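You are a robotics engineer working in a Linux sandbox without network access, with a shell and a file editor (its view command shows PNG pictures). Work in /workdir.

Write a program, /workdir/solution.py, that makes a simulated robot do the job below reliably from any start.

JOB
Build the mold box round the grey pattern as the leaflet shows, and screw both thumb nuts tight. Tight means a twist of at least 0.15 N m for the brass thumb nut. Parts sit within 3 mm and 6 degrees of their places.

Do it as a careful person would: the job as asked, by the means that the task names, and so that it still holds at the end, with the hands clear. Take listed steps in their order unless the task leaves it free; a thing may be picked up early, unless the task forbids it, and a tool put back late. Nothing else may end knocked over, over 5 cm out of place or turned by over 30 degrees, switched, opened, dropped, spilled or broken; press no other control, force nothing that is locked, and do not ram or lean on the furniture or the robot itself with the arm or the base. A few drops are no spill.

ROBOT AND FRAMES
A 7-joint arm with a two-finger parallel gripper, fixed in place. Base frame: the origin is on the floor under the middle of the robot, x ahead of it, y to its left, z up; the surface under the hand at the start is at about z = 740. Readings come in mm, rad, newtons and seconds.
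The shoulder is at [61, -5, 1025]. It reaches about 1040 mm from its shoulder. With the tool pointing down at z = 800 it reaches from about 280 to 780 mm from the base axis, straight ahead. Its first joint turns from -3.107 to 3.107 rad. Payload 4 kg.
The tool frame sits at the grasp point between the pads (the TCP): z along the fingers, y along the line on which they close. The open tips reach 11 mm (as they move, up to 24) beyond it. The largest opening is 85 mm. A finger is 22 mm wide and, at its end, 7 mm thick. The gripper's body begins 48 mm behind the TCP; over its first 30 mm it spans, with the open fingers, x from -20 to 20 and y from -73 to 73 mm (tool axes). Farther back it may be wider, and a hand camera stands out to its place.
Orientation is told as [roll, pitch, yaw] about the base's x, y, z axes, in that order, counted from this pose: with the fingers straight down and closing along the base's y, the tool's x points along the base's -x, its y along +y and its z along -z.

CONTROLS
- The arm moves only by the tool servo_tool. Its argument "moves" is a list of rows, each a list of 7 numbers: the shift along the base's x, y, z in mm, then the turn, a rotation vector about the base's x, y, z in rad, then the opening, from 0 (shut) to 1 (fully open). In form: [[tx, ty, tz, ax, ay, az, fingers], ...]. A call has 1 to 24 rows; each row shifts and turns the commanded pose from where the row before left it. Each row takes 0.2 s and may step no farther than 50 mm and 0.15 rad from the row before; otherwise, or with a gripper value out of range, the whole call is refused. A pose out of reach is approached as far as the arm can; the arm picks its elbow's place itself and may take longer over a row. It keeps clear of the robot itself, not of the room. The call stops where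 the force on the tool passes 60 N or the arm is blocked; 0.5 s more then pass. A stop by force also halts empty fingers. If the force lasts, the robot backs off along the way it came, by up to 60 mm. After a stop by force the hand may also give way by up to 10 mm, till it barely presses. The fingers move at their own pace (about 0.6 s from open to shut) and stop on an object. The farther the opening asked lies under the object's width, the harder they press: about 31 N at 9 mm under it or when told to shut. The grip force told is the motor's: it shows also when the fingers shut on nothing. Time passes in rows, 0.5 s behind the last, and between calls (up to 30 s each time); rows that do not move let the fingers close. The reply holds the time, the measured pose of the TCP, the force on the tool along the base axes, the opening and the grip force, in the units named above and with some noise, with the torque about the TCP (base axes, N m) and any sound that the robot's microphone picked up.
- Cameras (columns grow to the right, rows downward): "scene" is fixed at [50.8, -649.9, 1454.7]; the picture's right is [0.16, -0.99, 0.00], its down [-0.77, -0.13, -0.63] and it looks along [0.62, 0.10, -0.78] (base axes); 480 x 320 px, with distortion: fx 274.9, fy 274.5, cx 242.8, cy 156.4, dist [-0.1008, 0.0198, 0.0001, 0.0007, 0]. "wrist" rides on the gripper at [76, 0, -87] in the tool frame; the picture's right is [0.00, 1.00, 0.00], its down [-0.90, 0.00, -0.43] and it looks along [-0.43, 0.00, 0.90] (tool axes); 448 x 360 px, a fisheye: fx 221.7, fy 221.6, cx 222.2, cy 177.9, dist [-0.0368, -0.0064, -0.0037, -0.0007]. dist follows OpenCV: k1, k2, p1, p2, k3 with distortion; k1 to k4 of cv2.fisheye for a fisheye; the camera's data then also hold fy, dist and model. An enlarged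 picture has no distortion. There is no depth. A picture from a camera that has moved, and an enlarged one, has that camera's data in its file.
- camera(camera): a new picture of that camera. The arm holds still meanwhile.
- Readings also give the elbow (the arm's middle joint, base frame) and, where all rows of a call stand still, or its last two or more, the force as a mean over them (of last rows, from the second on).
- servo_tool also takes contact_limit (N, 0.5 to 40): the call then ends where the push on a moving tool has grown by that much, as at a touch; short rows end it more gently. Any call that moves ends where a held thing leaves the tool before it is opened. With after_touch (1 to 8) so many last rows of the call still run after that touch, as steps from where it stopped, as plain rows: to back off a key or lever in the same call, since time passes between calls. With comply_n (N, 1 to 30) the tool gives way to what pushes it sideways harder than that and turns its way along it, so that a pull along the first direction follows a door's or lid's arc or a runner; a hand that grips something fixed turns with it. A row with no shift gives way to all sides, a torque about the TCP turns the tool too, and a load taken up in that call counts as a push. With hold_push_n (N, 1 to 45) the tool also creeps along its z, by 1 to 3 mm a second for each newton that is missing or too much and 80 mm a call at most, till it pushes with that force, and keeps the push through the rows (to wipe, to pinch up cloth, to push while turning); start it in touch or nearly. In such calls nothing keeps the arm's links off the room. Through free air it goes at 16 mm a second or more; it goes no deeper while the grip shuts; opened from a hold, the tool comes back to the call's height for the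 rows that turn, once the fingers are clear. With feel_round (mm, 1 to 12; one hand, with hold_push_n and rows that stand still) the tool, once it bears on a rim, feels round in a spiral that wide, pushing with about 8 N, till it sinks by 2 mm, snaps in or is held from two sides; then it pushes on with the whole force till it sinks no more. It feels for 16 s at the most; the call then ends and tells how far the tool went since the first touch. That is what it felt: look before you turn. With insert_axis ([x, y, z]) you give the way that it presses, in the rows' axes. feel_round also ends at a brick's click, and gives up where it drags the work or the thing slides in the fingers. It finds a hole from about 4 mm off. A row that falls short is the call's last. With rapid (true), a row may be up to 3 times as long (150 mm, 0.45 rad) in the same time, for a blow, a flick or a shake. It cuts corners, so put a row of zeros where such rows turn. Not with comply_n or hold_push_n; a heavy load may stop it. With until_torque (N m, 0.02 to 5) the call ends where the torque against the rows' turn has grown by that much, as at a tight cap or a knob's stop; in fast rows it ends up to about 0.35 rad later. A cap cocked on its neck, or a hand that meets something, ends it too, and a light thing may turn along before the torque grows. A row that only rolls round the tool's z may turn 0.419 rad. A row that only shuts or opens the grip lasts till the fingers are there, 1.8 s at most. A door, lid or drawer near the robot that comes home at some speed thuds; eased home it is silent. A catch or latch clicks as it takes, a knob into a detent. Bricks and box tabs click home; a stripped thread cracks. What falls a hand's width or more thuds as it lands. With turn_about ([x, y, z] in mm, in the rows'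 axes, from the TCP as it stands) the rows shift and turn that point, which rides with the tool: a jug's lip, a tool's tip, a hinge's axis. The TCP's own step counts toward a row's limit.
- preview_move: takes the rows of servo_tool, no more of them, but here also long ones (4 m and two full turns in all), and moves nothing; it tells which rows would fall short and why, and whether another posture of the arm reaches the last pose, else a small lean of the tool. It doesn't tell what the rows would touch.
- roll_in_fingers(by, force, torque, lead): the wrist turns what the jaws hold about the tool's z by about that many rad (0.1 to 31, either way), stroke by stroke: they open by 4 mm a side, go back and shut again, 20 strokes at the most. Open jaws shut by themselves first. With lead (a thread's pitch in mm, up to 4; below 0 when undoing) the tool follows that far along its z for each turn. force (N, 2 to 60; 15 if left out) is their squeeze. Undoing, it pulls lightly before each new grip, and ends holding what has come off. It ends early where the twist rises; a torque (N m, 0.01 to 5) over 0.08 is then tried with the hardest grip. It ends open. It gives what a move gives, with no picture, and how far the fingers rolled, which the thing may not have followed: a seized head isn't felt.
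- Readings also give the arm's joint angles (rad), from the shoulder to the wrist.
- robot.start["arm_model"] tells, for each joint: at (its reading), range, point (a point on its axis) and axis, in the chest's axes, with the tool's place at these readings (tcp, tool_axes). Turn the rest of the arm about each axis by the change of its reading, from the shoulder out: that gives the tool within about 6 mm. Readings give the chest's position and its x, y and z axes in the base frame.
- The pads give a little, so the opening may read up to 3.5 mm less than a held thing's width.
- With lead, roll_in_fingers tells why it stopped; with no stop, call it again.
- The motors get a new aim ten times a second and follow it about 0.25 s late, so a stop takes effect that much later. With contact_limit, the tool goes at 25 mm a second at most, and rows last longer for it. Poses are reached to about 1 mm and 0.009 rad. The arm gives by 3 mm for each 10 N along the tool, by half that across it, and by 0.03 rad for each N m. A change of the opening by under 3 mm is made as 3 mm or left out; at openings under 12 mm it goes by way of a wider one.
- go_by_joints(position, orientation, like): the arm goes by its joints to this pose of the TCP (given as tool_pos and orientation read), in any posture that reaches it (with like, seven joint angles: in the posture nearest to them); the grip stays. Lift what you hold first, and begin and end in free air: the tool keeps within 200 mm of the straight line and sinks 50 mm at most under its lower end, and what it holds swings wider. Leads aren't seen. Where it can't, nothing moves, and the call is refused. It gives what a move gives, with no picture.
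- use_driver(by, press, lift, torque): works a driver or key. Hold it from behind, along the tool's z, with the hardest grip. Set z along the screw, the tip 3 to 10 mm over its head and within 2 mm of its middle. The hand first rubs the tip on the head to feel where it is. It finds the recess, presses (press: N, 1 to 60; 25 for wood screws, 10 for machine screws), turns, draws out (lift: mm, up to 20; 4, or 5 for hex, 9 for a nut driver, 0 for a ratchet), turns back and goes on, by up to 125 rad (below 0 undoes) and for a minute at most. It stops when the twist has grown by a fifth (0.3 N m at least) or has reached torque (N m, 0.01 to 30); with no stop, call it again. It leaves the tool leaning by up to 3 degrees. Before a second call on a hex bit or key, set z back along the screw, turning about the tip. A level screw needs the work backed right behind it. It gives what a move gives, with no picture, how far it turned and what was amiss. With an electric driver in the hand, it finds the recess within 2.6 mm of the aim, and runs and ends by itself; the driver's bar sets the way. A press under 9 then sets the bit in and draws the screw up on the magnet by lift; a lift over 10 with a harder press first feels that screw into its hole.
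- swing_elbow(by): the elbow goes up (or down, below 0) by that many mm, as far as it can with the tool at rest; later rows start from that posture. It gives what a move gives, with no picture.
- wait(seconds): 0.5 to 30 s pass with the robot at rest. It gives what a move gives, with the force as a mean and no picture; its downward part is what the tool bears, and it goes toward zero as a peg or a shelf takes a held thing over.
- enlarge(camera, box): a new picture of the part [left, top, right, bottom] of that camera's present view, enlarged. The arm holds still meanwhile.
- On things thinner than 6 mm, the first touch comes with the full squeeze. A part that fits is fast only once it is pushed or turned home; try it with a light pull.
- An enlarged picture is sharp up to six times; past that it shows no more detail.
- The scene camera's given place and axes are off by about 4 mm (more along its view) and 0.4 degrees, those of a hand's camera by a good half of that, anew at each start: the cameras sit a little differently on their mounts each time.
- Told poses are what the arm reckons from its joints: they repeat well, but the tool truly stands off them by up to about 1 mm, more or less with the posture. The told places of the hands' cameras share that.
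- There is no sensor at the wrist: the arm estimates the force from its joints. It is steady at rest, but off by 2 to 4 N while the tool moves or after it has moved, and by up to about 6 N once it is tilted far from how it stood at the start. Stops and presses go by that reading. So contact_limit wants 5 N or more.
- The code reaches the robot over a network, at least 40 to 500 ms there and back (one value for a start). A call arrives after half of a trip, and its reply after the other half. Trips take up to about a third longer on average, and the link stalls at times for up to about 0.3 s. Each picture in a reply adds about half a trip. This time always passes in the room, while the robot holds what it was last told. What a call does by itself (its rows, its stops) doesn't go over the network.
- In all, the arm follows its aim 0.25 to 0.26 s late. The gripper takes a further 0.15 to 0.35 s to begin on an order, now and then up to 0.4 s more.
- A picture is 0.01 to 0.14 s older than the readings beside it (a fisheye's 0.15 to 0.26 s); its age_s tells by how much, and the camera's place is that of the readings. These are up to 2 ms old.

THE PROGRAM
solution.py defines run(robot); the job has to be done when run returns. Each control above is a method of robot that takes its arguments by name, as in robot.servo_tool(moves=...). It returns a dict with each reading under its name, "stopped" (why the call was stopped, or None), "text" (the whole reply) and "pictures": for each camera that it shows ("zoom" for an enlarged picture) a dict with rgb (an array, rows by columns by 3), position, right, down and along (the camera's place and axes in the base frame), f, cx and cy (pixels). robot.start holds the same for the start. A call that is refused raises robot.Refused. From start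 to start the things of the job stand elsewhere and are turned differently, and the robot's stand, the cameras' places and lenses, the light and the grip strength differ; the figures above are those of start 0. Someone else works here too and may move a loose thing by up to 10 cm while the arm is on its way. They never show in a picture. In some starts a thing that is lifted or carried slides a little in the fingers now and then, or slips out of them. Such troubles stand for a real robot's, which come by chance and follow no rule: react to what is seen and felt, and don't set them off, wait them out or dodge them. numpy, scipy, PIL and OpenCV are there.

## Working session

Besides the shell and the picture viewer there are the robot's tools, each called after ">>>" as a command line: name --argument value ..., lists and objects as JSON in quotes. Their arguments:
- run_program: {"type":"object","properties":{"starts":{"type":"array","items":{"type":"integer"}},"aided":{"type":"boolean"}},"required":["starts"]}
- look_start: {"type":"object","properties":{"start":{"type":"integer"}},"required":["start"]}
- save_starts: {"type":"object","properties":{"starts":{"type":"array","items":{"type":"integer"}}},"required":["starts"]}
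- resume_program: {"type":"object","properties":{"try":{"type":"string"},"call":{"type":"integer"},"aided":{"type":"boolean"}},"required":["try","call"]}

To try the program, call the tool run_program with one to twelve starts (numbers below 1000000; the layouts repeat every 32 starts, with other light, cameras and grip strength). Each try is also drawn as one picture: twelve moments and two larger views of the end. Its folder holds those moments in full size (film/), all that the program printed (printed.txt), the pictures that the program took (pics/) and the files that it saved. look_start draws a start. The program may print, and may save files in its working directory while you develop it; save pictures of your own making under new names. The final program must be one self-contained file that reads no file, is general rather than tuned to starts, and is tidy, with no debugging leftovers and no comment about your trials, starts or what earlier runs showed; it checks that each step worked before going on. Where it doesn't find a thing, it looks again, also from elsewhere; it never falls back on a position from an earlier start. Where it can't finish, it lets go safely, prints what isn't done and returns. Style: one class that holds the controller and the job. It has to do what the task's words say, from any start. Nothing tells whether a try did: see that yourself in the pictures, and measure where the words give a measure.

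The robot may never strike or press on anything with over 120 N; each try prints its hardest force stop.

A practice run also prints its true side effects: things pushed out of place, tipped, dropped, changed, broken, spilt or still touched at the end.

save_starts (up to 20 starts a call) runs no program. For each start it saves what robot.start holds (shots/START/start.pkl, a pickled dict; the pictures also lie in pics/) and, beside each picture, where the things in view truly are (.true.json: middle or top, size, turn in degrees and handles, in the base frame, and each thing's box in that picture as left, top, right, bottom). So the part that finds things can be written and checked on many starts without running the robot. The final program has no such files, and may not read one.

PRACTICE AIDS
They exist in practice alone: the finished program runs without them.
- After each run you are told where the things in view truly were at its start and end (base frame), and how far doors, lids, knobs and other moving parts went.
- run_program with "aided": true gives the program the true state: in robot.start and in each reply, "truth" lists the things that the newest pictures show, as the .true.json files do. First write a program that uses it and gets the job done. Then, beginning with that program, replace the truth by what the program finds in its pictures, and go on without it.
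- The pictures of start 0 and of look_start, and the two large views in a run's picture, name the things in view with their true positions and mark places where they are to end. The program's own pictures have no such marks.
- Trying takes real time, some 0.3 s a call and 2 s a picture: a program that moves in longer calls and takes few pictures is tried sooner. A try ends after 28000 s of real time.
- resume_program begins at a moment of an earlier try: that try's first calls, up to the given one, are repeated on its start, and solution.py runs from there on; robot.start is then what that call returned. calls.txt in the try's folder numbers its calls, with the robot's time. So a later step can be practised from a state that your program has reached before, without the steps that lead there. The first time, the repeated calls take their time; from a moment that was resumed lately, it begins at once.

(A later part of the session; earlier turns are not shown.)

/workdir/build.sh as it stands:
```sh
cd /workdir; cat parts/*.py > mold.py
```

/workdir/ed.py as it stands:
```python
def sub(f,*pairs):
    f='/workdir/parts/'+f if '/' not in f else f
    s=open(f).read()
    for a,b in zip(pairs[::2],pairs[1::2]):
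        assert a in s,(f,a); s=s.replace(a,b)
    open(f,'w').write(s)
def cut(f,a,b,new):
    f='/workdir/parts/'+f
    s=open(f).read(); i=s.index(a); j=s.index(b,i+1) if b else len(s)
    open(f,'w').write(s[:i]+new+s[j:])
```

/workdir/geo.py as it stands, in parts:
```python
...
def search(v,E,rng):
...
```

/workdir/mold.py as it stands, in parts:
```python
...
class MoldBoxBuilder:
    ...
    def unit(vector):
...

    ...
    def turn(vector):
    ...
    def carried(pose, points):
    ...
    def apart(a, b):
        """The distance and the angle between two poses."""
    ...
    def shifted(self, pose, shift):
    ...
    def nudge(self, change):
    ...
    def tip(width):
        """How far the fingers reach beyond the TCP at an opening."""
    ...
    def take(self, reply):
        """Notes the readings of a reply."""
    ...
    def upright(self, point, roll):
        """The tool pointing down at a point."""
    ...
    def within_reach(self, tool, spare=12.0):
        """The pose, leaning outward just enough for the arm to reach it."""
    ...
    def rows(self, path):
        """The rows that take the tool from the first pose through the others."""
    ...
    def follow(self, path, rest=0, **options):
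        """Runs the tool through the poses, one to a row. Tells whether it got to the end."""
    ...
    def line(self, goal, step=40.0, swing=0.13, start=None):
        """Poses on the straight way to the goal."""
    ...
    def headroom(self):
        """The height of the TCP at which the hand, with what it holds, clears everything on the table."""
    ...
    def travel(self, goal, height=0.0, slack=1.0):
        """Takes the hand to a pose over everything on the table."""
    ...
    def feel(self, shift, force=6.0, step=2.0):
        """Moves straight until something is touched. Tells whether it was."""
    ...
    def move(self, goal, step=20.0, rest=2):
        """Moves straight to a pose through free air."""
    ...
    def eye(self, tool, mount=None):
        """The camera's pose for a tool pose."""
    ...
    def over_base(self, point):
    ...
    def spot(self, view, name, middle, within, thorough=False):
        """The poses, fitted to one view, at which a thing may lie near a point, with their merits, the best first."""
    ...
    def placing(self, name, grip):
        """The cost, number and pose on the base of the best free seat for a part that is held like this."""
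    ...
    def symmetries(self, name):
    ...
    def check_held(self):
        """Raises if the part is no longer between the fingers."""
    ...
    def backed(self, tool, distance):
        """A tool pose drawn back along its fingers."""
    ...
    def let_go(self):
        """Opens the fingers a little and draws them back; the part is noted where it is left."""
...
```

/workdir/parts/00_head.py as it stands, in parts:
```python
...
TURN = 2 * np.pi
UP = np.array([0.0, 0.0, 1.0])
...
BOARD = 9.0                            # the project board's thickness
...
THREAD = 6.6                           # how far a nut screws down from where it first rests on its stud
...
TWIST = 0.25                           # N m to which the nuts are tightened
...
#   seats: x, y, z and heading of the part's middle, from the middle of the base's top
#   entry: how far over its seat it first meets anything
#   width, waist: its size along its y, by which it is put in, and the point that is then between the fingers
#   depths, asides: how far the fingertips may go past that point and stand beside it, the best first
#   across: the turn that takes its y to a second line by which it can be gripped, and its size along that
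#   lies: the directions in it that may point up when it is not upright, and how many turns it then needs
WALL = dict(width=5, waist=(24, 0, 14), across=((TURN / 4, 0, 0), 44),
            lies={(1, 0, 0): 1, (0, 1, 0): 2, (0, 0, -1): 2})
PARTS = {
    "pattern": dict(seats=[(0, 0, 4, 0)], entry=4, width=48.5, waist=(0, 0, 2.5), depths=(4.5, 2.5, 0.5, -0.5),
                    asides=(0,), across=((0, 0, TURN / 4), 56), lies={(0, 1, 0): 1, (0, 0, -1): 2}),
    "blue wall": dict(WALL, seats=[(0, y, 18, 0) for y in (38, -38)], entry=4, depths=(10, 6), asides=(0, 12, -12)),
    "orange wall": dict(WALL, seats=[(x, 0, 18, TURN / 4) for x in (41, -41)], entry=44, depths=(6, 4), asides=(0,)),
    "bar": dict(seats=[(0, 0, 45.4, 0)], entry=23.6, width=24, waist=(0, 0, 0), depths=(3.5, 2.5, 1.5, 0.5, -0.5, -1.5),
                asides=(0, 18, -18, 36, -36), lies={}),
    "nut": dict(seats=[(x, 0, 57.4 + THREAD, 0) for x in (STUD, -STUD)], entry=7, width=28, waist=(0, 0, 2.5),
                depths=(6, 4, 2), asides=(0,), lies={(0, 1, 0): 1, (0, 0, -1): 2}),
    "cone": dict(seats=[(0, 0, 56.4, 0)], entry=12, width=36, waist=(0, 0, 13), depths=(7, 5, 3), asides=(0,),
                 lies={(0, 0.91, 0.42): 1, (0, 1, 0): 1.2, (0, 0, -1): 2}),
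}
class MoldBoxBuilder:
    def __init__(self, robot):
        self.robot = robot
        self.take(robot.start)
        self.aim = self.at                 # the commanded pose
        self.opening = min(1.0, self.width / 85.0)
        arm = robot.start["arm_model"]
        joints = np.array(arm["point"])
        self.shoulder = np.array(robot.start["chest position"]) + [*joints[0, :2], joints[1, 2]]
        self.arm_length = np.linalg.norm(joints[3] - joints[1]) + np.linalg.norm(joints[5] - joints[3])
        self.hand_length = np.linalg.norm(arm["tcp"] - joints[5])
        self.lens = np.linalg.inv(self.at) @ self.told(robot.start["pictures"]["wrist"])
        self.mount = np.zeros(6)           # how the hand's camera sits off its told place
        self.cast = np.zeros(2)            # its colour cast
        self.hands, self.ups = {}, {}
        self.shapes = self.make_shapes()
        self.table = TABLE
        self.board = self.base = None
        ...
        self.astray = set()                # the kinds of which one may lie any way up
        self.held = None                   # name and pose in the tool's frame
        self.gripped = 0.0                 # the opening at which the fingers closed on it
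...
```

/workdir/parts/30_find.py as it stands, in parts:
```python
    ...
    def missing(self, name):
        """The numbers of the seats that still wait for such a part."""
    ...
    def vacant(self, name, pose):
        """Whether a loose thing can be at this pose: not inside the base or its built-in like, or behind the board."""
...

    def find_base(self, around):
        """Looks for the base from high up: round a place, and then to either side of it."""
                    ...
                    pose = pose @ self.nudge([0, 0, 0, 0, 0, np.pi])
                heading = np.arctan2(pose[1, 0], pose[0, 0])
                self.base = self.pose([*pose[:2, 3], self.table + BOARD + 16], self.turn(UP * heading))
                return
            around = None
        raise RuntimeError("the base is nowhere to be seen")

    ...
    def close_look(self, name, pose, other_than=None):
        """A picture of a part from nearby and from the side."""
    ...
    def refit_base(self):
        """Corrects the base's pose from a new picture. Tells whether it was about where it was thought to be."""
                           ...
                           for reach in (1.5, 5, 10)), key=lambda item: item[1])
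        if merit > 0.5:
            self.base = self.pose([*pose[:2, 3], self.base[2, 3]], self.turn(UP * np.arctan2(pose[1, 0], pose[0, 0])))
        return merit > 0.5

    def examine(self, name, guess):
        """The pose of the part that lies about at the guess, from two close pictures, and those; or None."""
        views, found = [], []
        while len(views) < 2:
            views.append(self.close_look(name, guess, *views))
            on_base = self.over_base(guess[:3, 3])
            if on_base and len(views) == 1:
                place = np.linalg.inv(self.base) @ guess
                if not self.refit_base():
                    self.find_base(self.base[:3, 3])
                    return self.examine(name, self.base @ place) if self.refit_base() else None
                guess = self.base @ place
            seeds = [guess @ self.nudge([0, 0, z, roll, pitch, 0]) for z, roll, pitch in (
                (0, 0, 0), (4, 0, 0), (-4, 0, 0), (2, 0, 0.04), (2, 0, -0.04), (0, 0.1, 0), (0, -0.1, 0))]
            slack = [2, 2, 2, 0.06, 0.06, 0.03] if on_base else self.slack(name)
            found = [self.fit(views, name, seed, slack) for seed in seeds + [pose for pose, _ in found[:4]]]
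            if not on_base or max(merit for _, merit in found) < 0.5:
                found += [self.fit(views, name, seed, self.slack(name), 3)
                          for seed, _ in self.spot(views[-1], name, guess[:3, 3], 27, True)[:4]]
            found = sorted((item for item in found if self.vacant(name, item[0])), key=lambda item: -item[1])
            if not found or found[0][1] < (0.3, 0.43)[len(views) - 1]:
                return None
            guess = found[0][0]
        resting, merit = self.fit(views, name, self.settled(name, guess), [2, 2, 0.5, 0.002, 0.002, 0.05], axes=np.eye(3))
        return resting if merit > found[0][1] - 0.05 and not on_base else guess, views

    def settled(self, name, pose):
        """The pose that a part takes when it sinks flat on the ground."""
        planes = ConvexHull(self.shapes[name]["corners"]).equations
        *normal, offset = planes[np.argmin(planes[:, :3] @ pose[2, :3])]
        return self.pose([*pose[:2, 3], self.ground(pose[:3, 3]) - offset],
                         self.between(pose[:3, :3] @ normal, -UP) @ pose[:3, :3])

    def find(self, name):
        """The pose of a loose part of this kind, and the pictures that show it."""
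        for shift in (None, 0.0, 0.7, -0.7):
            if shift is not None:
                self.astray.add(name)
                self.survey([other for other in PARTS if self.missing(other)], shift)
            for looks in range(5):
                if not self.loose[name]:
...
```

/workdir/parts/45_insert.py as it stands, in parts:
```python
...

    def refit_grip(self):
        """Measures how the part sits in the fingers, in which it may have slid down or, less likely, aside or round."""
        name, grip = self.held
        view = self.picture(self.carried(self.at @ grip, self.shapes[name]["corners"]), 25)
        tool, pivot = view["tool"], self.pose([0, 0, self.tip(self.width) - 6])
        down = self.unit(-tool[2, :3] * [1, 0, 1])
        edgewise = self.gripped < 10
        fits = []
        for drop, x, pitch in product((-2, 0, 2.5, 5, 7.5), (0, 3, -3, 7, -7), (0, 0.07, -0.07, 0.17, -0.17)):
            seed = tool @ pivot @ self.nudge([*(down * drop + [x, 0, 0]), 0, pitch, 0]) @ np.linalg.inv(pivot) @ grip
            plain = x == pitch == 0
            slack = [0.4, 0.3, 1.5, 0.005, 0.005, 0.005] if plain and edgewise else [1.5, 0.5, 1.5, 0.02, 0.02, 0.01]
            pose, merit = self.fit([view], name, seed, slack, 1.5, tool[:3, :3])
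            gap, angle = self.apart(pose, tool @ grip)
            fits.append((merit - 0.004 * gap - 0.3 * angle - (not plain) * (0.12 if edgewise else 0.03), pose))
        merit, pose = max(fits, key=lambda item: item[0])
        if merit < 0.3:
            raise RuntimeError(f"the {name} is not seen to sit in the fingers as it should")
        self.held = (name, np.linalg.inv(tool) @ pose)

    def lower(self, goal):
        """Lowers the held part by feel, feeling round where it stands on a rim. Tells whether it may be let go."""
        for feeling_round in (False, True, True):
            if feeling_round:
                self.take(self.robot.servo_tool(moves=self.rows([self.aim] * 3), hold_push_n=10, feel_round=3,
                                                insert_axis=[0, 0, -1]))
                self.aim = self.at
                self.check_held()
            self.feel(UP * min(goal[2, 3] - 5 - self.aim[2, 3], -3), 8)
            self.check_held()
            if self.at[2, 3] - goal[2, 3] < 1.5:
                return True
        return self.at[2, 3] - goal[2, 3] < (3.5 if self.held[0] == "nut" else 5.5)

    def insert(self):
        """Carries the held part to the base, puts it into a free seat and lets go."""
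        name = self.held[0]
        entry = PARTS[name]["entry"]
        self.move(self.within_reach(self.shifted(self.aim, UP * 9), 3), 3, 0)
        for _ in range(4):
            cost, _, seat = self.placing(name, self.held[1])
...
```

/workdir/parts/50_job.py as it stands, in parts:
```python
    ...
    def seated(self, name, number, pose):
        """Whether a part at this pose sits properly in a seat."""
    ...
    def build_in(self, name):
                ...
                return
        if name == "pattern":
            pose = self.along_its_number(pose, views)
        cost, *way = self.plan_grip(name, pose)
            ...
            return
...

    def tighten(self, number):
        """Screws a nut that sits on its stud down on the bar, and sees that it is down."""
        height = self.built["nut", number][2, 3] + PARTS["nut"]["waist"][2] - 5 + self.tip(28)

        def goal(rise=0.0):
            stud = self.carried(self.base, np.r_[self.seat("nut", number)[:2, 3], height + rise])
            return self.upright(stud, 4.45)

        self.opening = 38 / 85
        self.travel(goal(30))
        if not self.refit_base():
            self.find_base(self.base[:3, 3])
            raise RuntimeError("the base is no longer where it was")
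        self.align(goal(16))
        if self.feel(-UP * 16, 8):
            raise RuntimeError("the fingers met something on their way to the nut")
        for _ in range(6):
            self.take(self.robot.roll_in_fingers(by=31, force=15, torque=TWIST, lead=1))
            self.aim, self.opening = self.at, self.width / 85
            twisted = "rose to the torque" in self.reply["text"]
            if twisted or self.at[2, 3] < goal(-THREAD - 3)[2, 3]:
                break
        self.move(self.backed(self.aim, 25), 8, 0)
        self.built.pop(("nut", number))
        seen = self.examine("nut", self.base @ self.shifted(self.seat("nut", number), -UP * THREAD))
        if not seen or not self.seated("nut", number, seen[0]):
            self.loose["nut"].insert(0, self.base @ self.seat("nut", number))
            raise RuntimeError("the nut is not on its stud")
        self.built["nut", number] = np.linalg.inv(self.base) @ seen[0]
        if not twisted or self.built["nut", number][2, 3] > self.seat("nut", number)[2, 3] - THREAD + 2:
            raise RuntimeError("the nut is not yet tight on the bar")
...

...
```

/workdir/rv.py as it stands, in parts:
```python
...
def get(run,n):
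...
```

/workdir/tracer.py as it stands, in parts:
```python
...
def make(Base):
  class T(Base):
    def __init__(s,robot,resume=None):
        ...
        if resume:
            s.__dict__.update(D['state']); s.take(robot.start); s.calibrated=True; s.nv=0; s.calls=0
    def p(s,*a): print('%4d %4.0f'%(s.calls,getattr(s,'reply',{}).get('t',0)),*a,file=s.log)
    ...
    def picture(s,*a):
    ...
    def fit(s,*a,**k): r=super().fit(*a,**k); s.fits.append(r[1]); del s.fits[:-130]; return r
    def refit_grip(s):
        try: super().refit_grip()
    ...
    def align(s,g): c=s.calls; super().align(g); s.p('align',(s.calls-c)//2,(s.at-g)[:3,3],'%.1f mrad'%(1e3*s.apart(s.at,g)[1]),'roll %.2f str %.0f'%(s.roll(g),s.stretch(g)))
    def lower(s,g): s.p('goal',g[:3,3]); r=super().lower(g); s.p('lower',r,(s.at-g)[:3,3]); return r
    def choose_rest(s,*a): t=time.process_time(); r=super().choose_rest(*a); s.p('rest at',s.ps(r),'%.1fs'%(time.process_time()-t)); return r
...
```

```bash
cd /workdir && cat > /tmp/e4.py <<'E'
from ed import *
sub('00_head.py',
'''#   entry: how far over its seat it first meets anything
''','''#   entry: how far over its seat it first meets anything
#   free: how far over its seat it may seem to stand when it is let go
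''',
'WALL = dict(width=5,','WALL = dict(free=9, width=5,',
'entry=4, width=48.5, waist=(0, 0, 2.5), depths=(4.5, 2.5, 0.5, -0.5),\n                    asides=(0,), across=((0, 0, TURN / 4), 56), lies={(0, 1, 0): 1, (0, 0, -1): 2}),',
'entry=4, free=9, width=48.5, waist=(0, 0, 2.5),\n                    depths=(4.5, 2.5, 0.5, -0.5), asides=(0,), across=((0, 0, TURN / 4), 56),\n                    lies={(0, 1, 0): 1, (0, 0, -1): 2}),',
'entry=23.6, width=24, waist=(0, 0, 0), depths=(3.5, 2.5, 1.5, 0.5, -0.5, -1.5),\n                asides=(0, 18, -18, 36, -36), lies={}),',
'entry=23.6, free=6, width=24, waist=(0, 0, 0),\n                depths=(3.5, 2.5, 1.5, 0.5, -0.5, -1.5), asides=(0, 18, -18, 36, -36), lies={}),',
'entry=7, width=28, waist=(0, 0, 2.5),\n                depths=(6, 4, 2),','entry=7, free=3, width=28,\n                waist=(0, 0, 2.5), depths=(6, 4, 2),',
'entry=12, width=36, waist=(0, 0, 13), depths=(7, 5, 3), asides=(0,),\n                 lies=','entry=12, free=6, width=36, waist=(0, 0, 13), depths=(7, 5, 3),\n                 asides=(0,), lies=',
'''        self.held = None  ''','''        self.balky = set()                 # the kinds of which one did not sit when it had been put in
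        self.held = None  ''')
cut('30_find.py','    def examine','    def settled','''    def examine(self, name, guess):
        """The pose of the part that lies about at the guess, from two close pictures, and those; or None."""
        views, found = [], []
        while len(views) < 2:
            views.append(self.close_look(name, guess, *views))
            on_base = self.over_base(guess[:3, 3])
            if on_base and len(views) == 1:
                place = np.linalg.inv(self.base) @ guess
                if not self.refit_base():
                    self.find_base(self.base[:3, 3])
                    return self.examine(name, self.base @ place) if self.refit_base() else None
                guess = self.base @ place
            foot = self.pose(UP * self.shapes[name]["corners"][:, 2].min())
            seeds = [guess @ foot @ self.nudge([0, 0, z, roll, pitch, 0]) @ np.linalg.inv(foot) for z, roll, pitch in (
                (0, 0, 0), (4, 0, 0), (-4, 0, 0), (2, 0, 0.04), (2, 0, -0.04),
                (0, 0.1, 0), (0, -0.1, 0), (0, 0.28, 0), (0, -0.28, 0))]
            slack = [2, 2, 2, 0.06, 0.06, 0.03] if on_base else self.slack(name)
            seats = [self.seated_like(name, number, guess) for number in self.missing(name) if on_base]
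            seeds += [seat for seat in seats if self.apart(seat, guess)[0] < 15] + [pose for pose, _ in found[:4]]
            found = [self.fit(views, name, seed, slack) for seed in seeds]
            if not on_base or max(merit for _, merit in found) < 0.5:
                found += [self.fit(views, name, seed, self.slack(name), 3)
                          for seed, _ in self.spot(views[-1], name, guess[:3, 3], 27, True)[:4]]
            found = sorted((item for item in found if self.vacant(name, item[0])), key=lambda item: -item[1])
            if not found or found[0][1] < (0.3, 0.43)[len(views) - 1]:
                return None
            guess = found[0][0]
        if on_base:
            base, merit = self.fit(views, "base", self.base, [2, 2, 2, 0.001, 0.001, 0.02])
            if merit > 0.5:
                self.place_base(base)
                guess = self.shifted(guess, UP * (self.base - base)[2, 3])
            return guess, views
        resting, merit = self.fit(views, name, self.settled(name, guess), [2, 2, 2, 0.002, 0.002, 0.05], axes=np.eye(3))
        flat = self.settled(name, resting)
        return flat if merit > found[0][1] - 0.05 and abs((flat - resting)[2, 3]) < 2.5 else guess, views

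    def seated_like(self, name, number, pose):
        """Of the poses that a part can have in a seat, the nearest to this one."""
        seat = self.base @ self.seat(name, number)
        return min((seat @ self.pose(0, axes) for axes in self.symmetries(name)), key=lambda way: self.apart(way, pose)[1])

''')
sub('30_find.py','''        if merit > 0.5:
            self.base = self.pose([*pose[:2, 3], self.base[2, 3]], self.turn(UP * np.arctan2(pose[1, 0], pose[0, 0])))
        return merit > 0.5
''','''        if merit > 0.5:
            self.place_base(pose)
        return merit > 0.5
''','''                heading = np.arctan2(pose[1, 0], pose[0, 0])
                self.base = self.pose([*pose[:2, 3], self.table + BOARD + 16], self.turn(UP * heading))
                return
''','''                self.place_base(pose)
                return
''','''    def find_base(self''','''    def place_base(self, pose):
        """Notes that the base stands on the board, about at this pose."""
        heading = np.arctan2(pose[1, 0], pose[0, 0])
        self.base = self.pose([*pose[:2, 3], self.table + BOARD + 16], self.turn(UP * heading))

    def find_base(self''')
cut('45_insert.py','    def refit_grip',None,'''    def refit_grip(self):
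        """Measures how the part sits in the fingers, in which it may have slid down or, less likely, aside or round."""
        name, grip = self.held
        view = self.picture(self.carried(self.at @ grip, self.shapes[name]["corners"]), 25)
        tool, pivot = view["tool"], self.pose([0, 0, self.tip(self.width) - 6])
        down = self.unit(-tool[2, :3] * [1, 0, 1])
        edgewise = self.gripped < 10
        fits = []
        for drop, x, pitch in product((0, 2.5, 5, 7.5, -4), (0, 3, -3, 7, -7), (0, 0.07, -0.07, 0.17, -0.17)):
            seed = tool @ pivot @ self.nudge([*(down * drop + [x, 0, 0]), 0, pitch, 0]) @ np.linalg.inv(pivot) @ grip
            plain = x == pitch == 0 and drop >= 0
            slack = [1.5, 0.5, 1.5, 0.015, 0.015, 0.01]
            if plain and edgewise:
                slack = [0.4, 0.3, 1.0 if drop else 0.15, 0.005, 0.005, 0.005]
            pose, merit = self.fit([view], name, seed, slack, 1.5, tool[:3, :3])
            gap, angle = self.apart(pose, tool @ grip)
            fits.append((merit - 0.004 * gap - 0.3 * angle - (not plain) * (0.12 if edgewise else 0.03), pose))
        merit, pose = max(fits, key=lambda item: item[0])
        if merit < 0.3:
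            raise RuntimeError(f"the {name} is not seen to sit in the fingers as it should")
        self.held = (name, np.linalg.inv(tool) @ pose)

    def over(self, seat, rise=0.0):
        """The tool's pose at which the held part stands that far over a seat."""
        return self.shifted(self.base @ seat @ np.linalg.inv(self.held[1]), UP * rise)

    def height_over(self, seat):
        return (self.at - self.over(seat))[2, 3]

    def lower(self, seat):
        """Lowers the held part by feel, feeling round where it stands on a rim. Tells whether it may be let go."""
        name = self.held[0]
        for attempt in range(3):
            if attempt:
                self.take(self.robot.servo_tool(moves=self.rows([self.aim] * 3), hold_push_n=10, feel_round=3,
                                                insert_axis=[0, 0, -1]))
                self.aim = self.at
                self.check_held()
                if "wall" in name and self.height_over(seat) < PARTS[name]["free"] and self.refit_base():
                    self.move(self.over(seat, self.height_over(seat) + 1.2), 2)
            self.feel(-UP * max(self.height_over(seat) + 6, 3), 8)
            self.check_held()
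            enough = 1.5 if name in self.balky and not attempt else PARTS[name]["free"]
            if self.height_over(seat) > enough:
                self.refit_grip()
            if self.height_over(seat) < enough:
                return True
        return False

    def doubt(self, name):
        """Has the built-in parts of a kind looked at again."""
        for key in [key for key in self.built if key[0] == name]:
            self.loose[name].insert(0, self.base @ self.built.pop(key))

    def insert(self):
        """Carries the held part to the base, puts it into a free seat and lets go."""
        name = self.held[0]
        entry = PARTS[name]["entry"]
        self.move(self.within_reach(self.shifted(self.aim, UP * 9), 3), 3, 0)
        for _ in range(3):
            cost, _, seat = self.placing(name, self.held[1])
            if cost == np.inf:
                raise RuntimeError(f"the {name} cannot be put in as it is held")
            self.travel(self.within_reach(self.over(seat, max(self.headroom() - self.over(seat)[2, 3], entry + 18)), 5))
            self.refit_grip()
            if not self.refit_base():
                self.find_base(self.base[:3, 3])
                continue
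            self.move(self.within_reach(self.over(seat, self.height_over(seat)), 5), rest=0)
            if not self.follow(self.line(self.over(seat, entry + 8), 5), 2, contact_limit=12):
                self.check_held()
                self.loose[name].insert(0, self.base @ seat)
                break
            self.refit_grip()
            if not self.refit_base():
                continue
            self.align(self.over(seat, entry + 4.5))
            if self.lower(seat):
                self.doubt(name)
                self.let_go()
                return
            self.move(self.shifted(self.at, UP * (entry + 10 - self.height_over(seat))), 4, 0)
        kinds = list(PARTS)
        if name != kinds[0] and len(self.missing(name)) == len(PARTS[name]["seats"]):
            self.doubt(kinds[kinds.index(name) - 1])
        raise RuntimeError(f"the {name} does not go in")
''')
sub('50_job.py','''        if name == "pattern":
''','''        if self.over_base(pose[:3, 3]):
            self.balky.add(name)
        if name == "pattern":
''')
cut('50_job.py','    def tighten','        self.move(self.backed(self.aim, 25)','''    def tighten(self, number):
        """Screws a nut that sits on its stud down on the bar, till the twist has twice in a row been felt."""
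        seat = self.seat("nut", number)
        lowest = seat[2, 3] - THREAD - 3.5 + self.tip(28)

        def goal(rise=0.0):
            height = max(self.built["nut", number][2, 3] - 4 + self.tip(28), lowest) + rise
            return self.upright(self.carried(self.base, np.r_[seat[:2, 3], height]), 4.45)

        self.opening = 38 / 85
        self.travel(goal(30))
        if not self.refit_base():
            self.find_base(self.base[:3, 3])
            raise RuntimeError("the base is no longer where it was")
        self.align(goal(18))
        if self.feel(-UP * 18, 8):
            raise RuntimeError("the fingers met something on their way to the nut")
        twists = 0
        for strokes in range(8):
            sunk = self.base[2, 3] + lowest - self.at[2, 3]
            if sunk > 1:
                self.move(self.shifted(self.aim, UP * sunk))
            self.take(self.robot.roll_in_fingers(by=31, force=15, torque=TWIST if strokes < 5 else 0.2, lead=1))
            self.aim, self.opening = self.at, self.width / 85
            twists = twists + 1 if "rose to the torque" in self.reply["text"] else 0
            if twists == 2:
                break
''')
sub('50_job.py','''self.shifted(self.seat("nut", number), -UP * THREAD))''','''self.shifted(seat, -UP * THREAD))''',
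'''self.loose["nut"].insert(0, self.base @ self.seat("nut", number))''','''self.loose["nut"].insert(0, self.base @ seat)''',
'''if not twisted or self.built["nut", number][2, 3] > self.seat("nut", number)[2, 3] - THREAD + 2:''',
'''if twists < 2 or self.built["nut", number][2, 3] > seat[2, 3] - THREAD + 2.5:''',
'for strokes in range(8)','for spell in range(8)','if strokes < 5','if spell < 5')
sub('/workdir/tracer.py','''    def lower(s,g): s.p('goal',g[:3,3]); r=super().lower(g); s.p('lower',r,(s.at-g)[:3,3]); return r''',
'''    def lower(s,g): r=super().lower(g); s.p('lower',r,s.held[0],(s.at-s.over(g))[:3,3]); return r''',
"s.calibrated=True;","s.calibrated=True; s.balky=getattr(s,'balky',set());")
E
PYTHONPATH=. python /tmp/e4.py && sh build.sh && cat > t19.py <<'E'
# replay examines on the base offline
from rv import *
import re
for run in sorted(glob.glob('runs/014*')):
    out=[]
    for l in open(run+'/log.txt'):
        g=re.search(r'examine ([a-z ]+) \[(\d+), (\d+)\] onbase \[([^\]]*)\] t([\d.]+) y([-\d.]+)',l)
        if not g: continue
        n=g[1]; m,v2=get(run,int(g[3])); m,vb=get(run,int(g[2])+1); m,v1=get(run,int(g[2]))
        m.balky=set(); vs=[v1,v2]; it=iter(vs); m.close_look=lambda *a:next(it); m.picture=lambda *a:vb
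        p=np.array(g[4].split(),float)
        k=min(range(len(PARTS[n]['seats'])),key=lambda k:np.linalg.norm(m.seat(n,k)[:3,3]-p))
        guess=m.base@m.pose(m.seat(n,k)[:3,3]*[1,1,0]+UP*(p[2] if n=='nut' else m.seat(n,k)[2,3]),m.turn(UP*np.radians(float(g[6]))))
        r=m.examine(n,guess)
        if not r: out.append(n+' NONE'); continue
        off=np.linalg.inv(m.base@m.seat(n,k))@r[0]
        out.append('%s %s t%.1f (was %.1f)%s'%(n[:4],off[:3,3].round(1),np.degrees(np.arccos(min(1,off[2,2]))),p[2]-m.seat(n,k)[2,3],'' if m.seated(n,k,r[0]) else ' UNSEATED'))
    print(run,*out,sep='\n  ')
E
OMP_NUM_THREADS=1 python t19.py | paste - - | cut -c1-150
```

```text
runs/014_start0	  patt [-0.4 -0.8  1.6] t0.7 (was 1.2)
  blue [-0.4  0.2 -0.4] t0.2 (was -0.5)	  blue [ 0.6  5.7 -0.8] t16.8 (was -6.4) UNSEATED
  blue [ 0.6  5.7 -0.9] t16.8 (was -1.3) UNSEATED	  blue [-0.  -0.2 -0.1] t0.2 (was -0.1)
  oran [-0.4 -0.2 -0. ] t0.1 (was 0.1)	  oran [-0.1  0.4 -0.1] t0.1 (was -0.1)
  bar [ 0.2  0.8 -0.7] t0.6 (was -0.6)	  nut [ 0.2  0.1 -0.3] t0.3 (was -0.3)
  nut [ 0.1  0.  -0.6] t0.5 (was -1.0)	  nut [ 0.2 -0.2 -6.1] t0.5 (was -5.7)
  nut [-0.2 -0.1 -6.3] t0.1 (was -6.0)	  cone [-0.1 -0.   1. ] t0.2 (was 1.1)
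runs/014_start1	  patt [ 0.1 -0.5  1.5] t0.9 (was 1.9)
  blue [ 0.  -0.2 -0.4] t0.3 (was 0.2)	  blue [-0.3 -0.3 -0. ] t0.3 (was 0.3)
  oran [ 0.1  0.1 -0. ] t0.1 (was 0.3)	  oran [-0.1 -0.3  0.1] t0.1 (was 0.6)
  bar [-0.6  0.2 -0.8] t0.5 (was -0.3)	  nut [-0.2  0.2  0. ] t0.3 (was 0.2)
  nut [ 0.3 -0.1  0.4] t0.2 (was 0.3)	  nut [ 0.2 -0.3 -6. ] t0.9 (was -5.8)
  nut [-0.2 -0.1 -5.8] t0.1 (was -5.6)	  cone [-0.1 -0.7  1. ] t0.3 (was 1.1)
runs/014_start2	  patt [-0.2 -0.7  1.5] t0.9 (was 1.5)
  blue [ 0.4  0.6 -0.7] t0.1 (was -0.6)	  blue [ 0.4  0.6 -0.4] t0.1 (was -0.5)
  oran [-0.5 -0.3 -0.3] t0.1 (was -0.3)	  oran [-0.4  0.1 -0.2] t0.1 (was 0.1)
  bar [ 0.2 -0.1 -0.5] t0.6 (was -0.5)	  nut [-0.2  0.  -0.5] t0.6 (was -0.7)
  nut [-0.  -0.1 -0.1] t0.8 (was 0.2)	  nut [ 0.2 -0.3 -5.7] t0.1 (was -6.3)
  nut [-0.3 -0.2 -5.7] t0.3 (was -5.5)	  cone [ 0.1 -1.1  0.7] t0.2 (was 0.6)
runs/014_start4	  patt [-0.6  0.3  1.2] t0.7 (was 1.3)
  blue [-0.4 -0.1  0.1] t0.2 (was 0.3)	  blue [0.  0.4 0.1] t0.7 (was 0.3)
  oran [0.5 0.3 0.3] t0.2 (was 0.5)	  oran [0.1 0.4 0.2] t0.1 (was 0.5)
  bar [0.1 0.4 0.4] t0.2 (was 0.2)	  nut [0.4 0.  0.2] t0.3 (was 0.3)
  nut [-0.1  0.  -0.1] t0.8 (was 0.0)	  nut [ 0.3  0.1 -6.1] t0.3 (was -6.0)
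  nut [-0.1  0.3 -5.2] t0.3 (was -5.4)	  cone [-0.4  0.4  1. ] t0.1 (was 1.1)
runs/014_start8	  patt [ 0.  -0.7  1.2] t0.5 (was 1.6)
  blue [-0.4  0.1 -0.4] t0.2 (was -0.3)	  blue [ 0.1 -0.1  0.1] t0.3 (was 0.1)
  oran [-0.5 -0.  -0. ] t0.1 (was 0.2)	  oran [-0.4  0.  -0.1] t0.3 (was 0.2)
  bar [-0.1 -0.5 -0.2] t0.6 (was -0.3)	  nut [ 0.2 -0.2 -0.6] t0.0 (was -0.3)
  nut [-0.3 -0.2  0.1] t0.8 (was 0.1)	  nut [ 0.2 -0.4 -5.5] t0.2 (was -5.6)
  nut [-0.2 -0.3 -5.9] t0.7 (was -5.7)	  cone [ 1.4 -0.1  1.2] t0.2 (was 1.1)
```

```bash
cd /workdir && cat > /tmp/e5.py <<'E'
from ed import *
sub('00_head.py','seats=[(0, 0, 4, 0)]','seats=[(0, 0, 5.2, 0)]','seats=[(0, 0, 56.4, 0)]','seats=[(0, 0, 57.2, 0)]')
E
PYTHONPATH=. python /tmp/e5.py && sh build.sh && python -c "import mold" && cat solution.py
cat > ck.py <<'E'
"""dev: judge a run from its last logged truth"""
E
```

```text
import sys; sys.path.insert(0,'/workdir')
from mold import MoldBoxBuilder
import tracer
def run(robot):
    tracer.make(MoldBoxBuilder)(robot).run()
```

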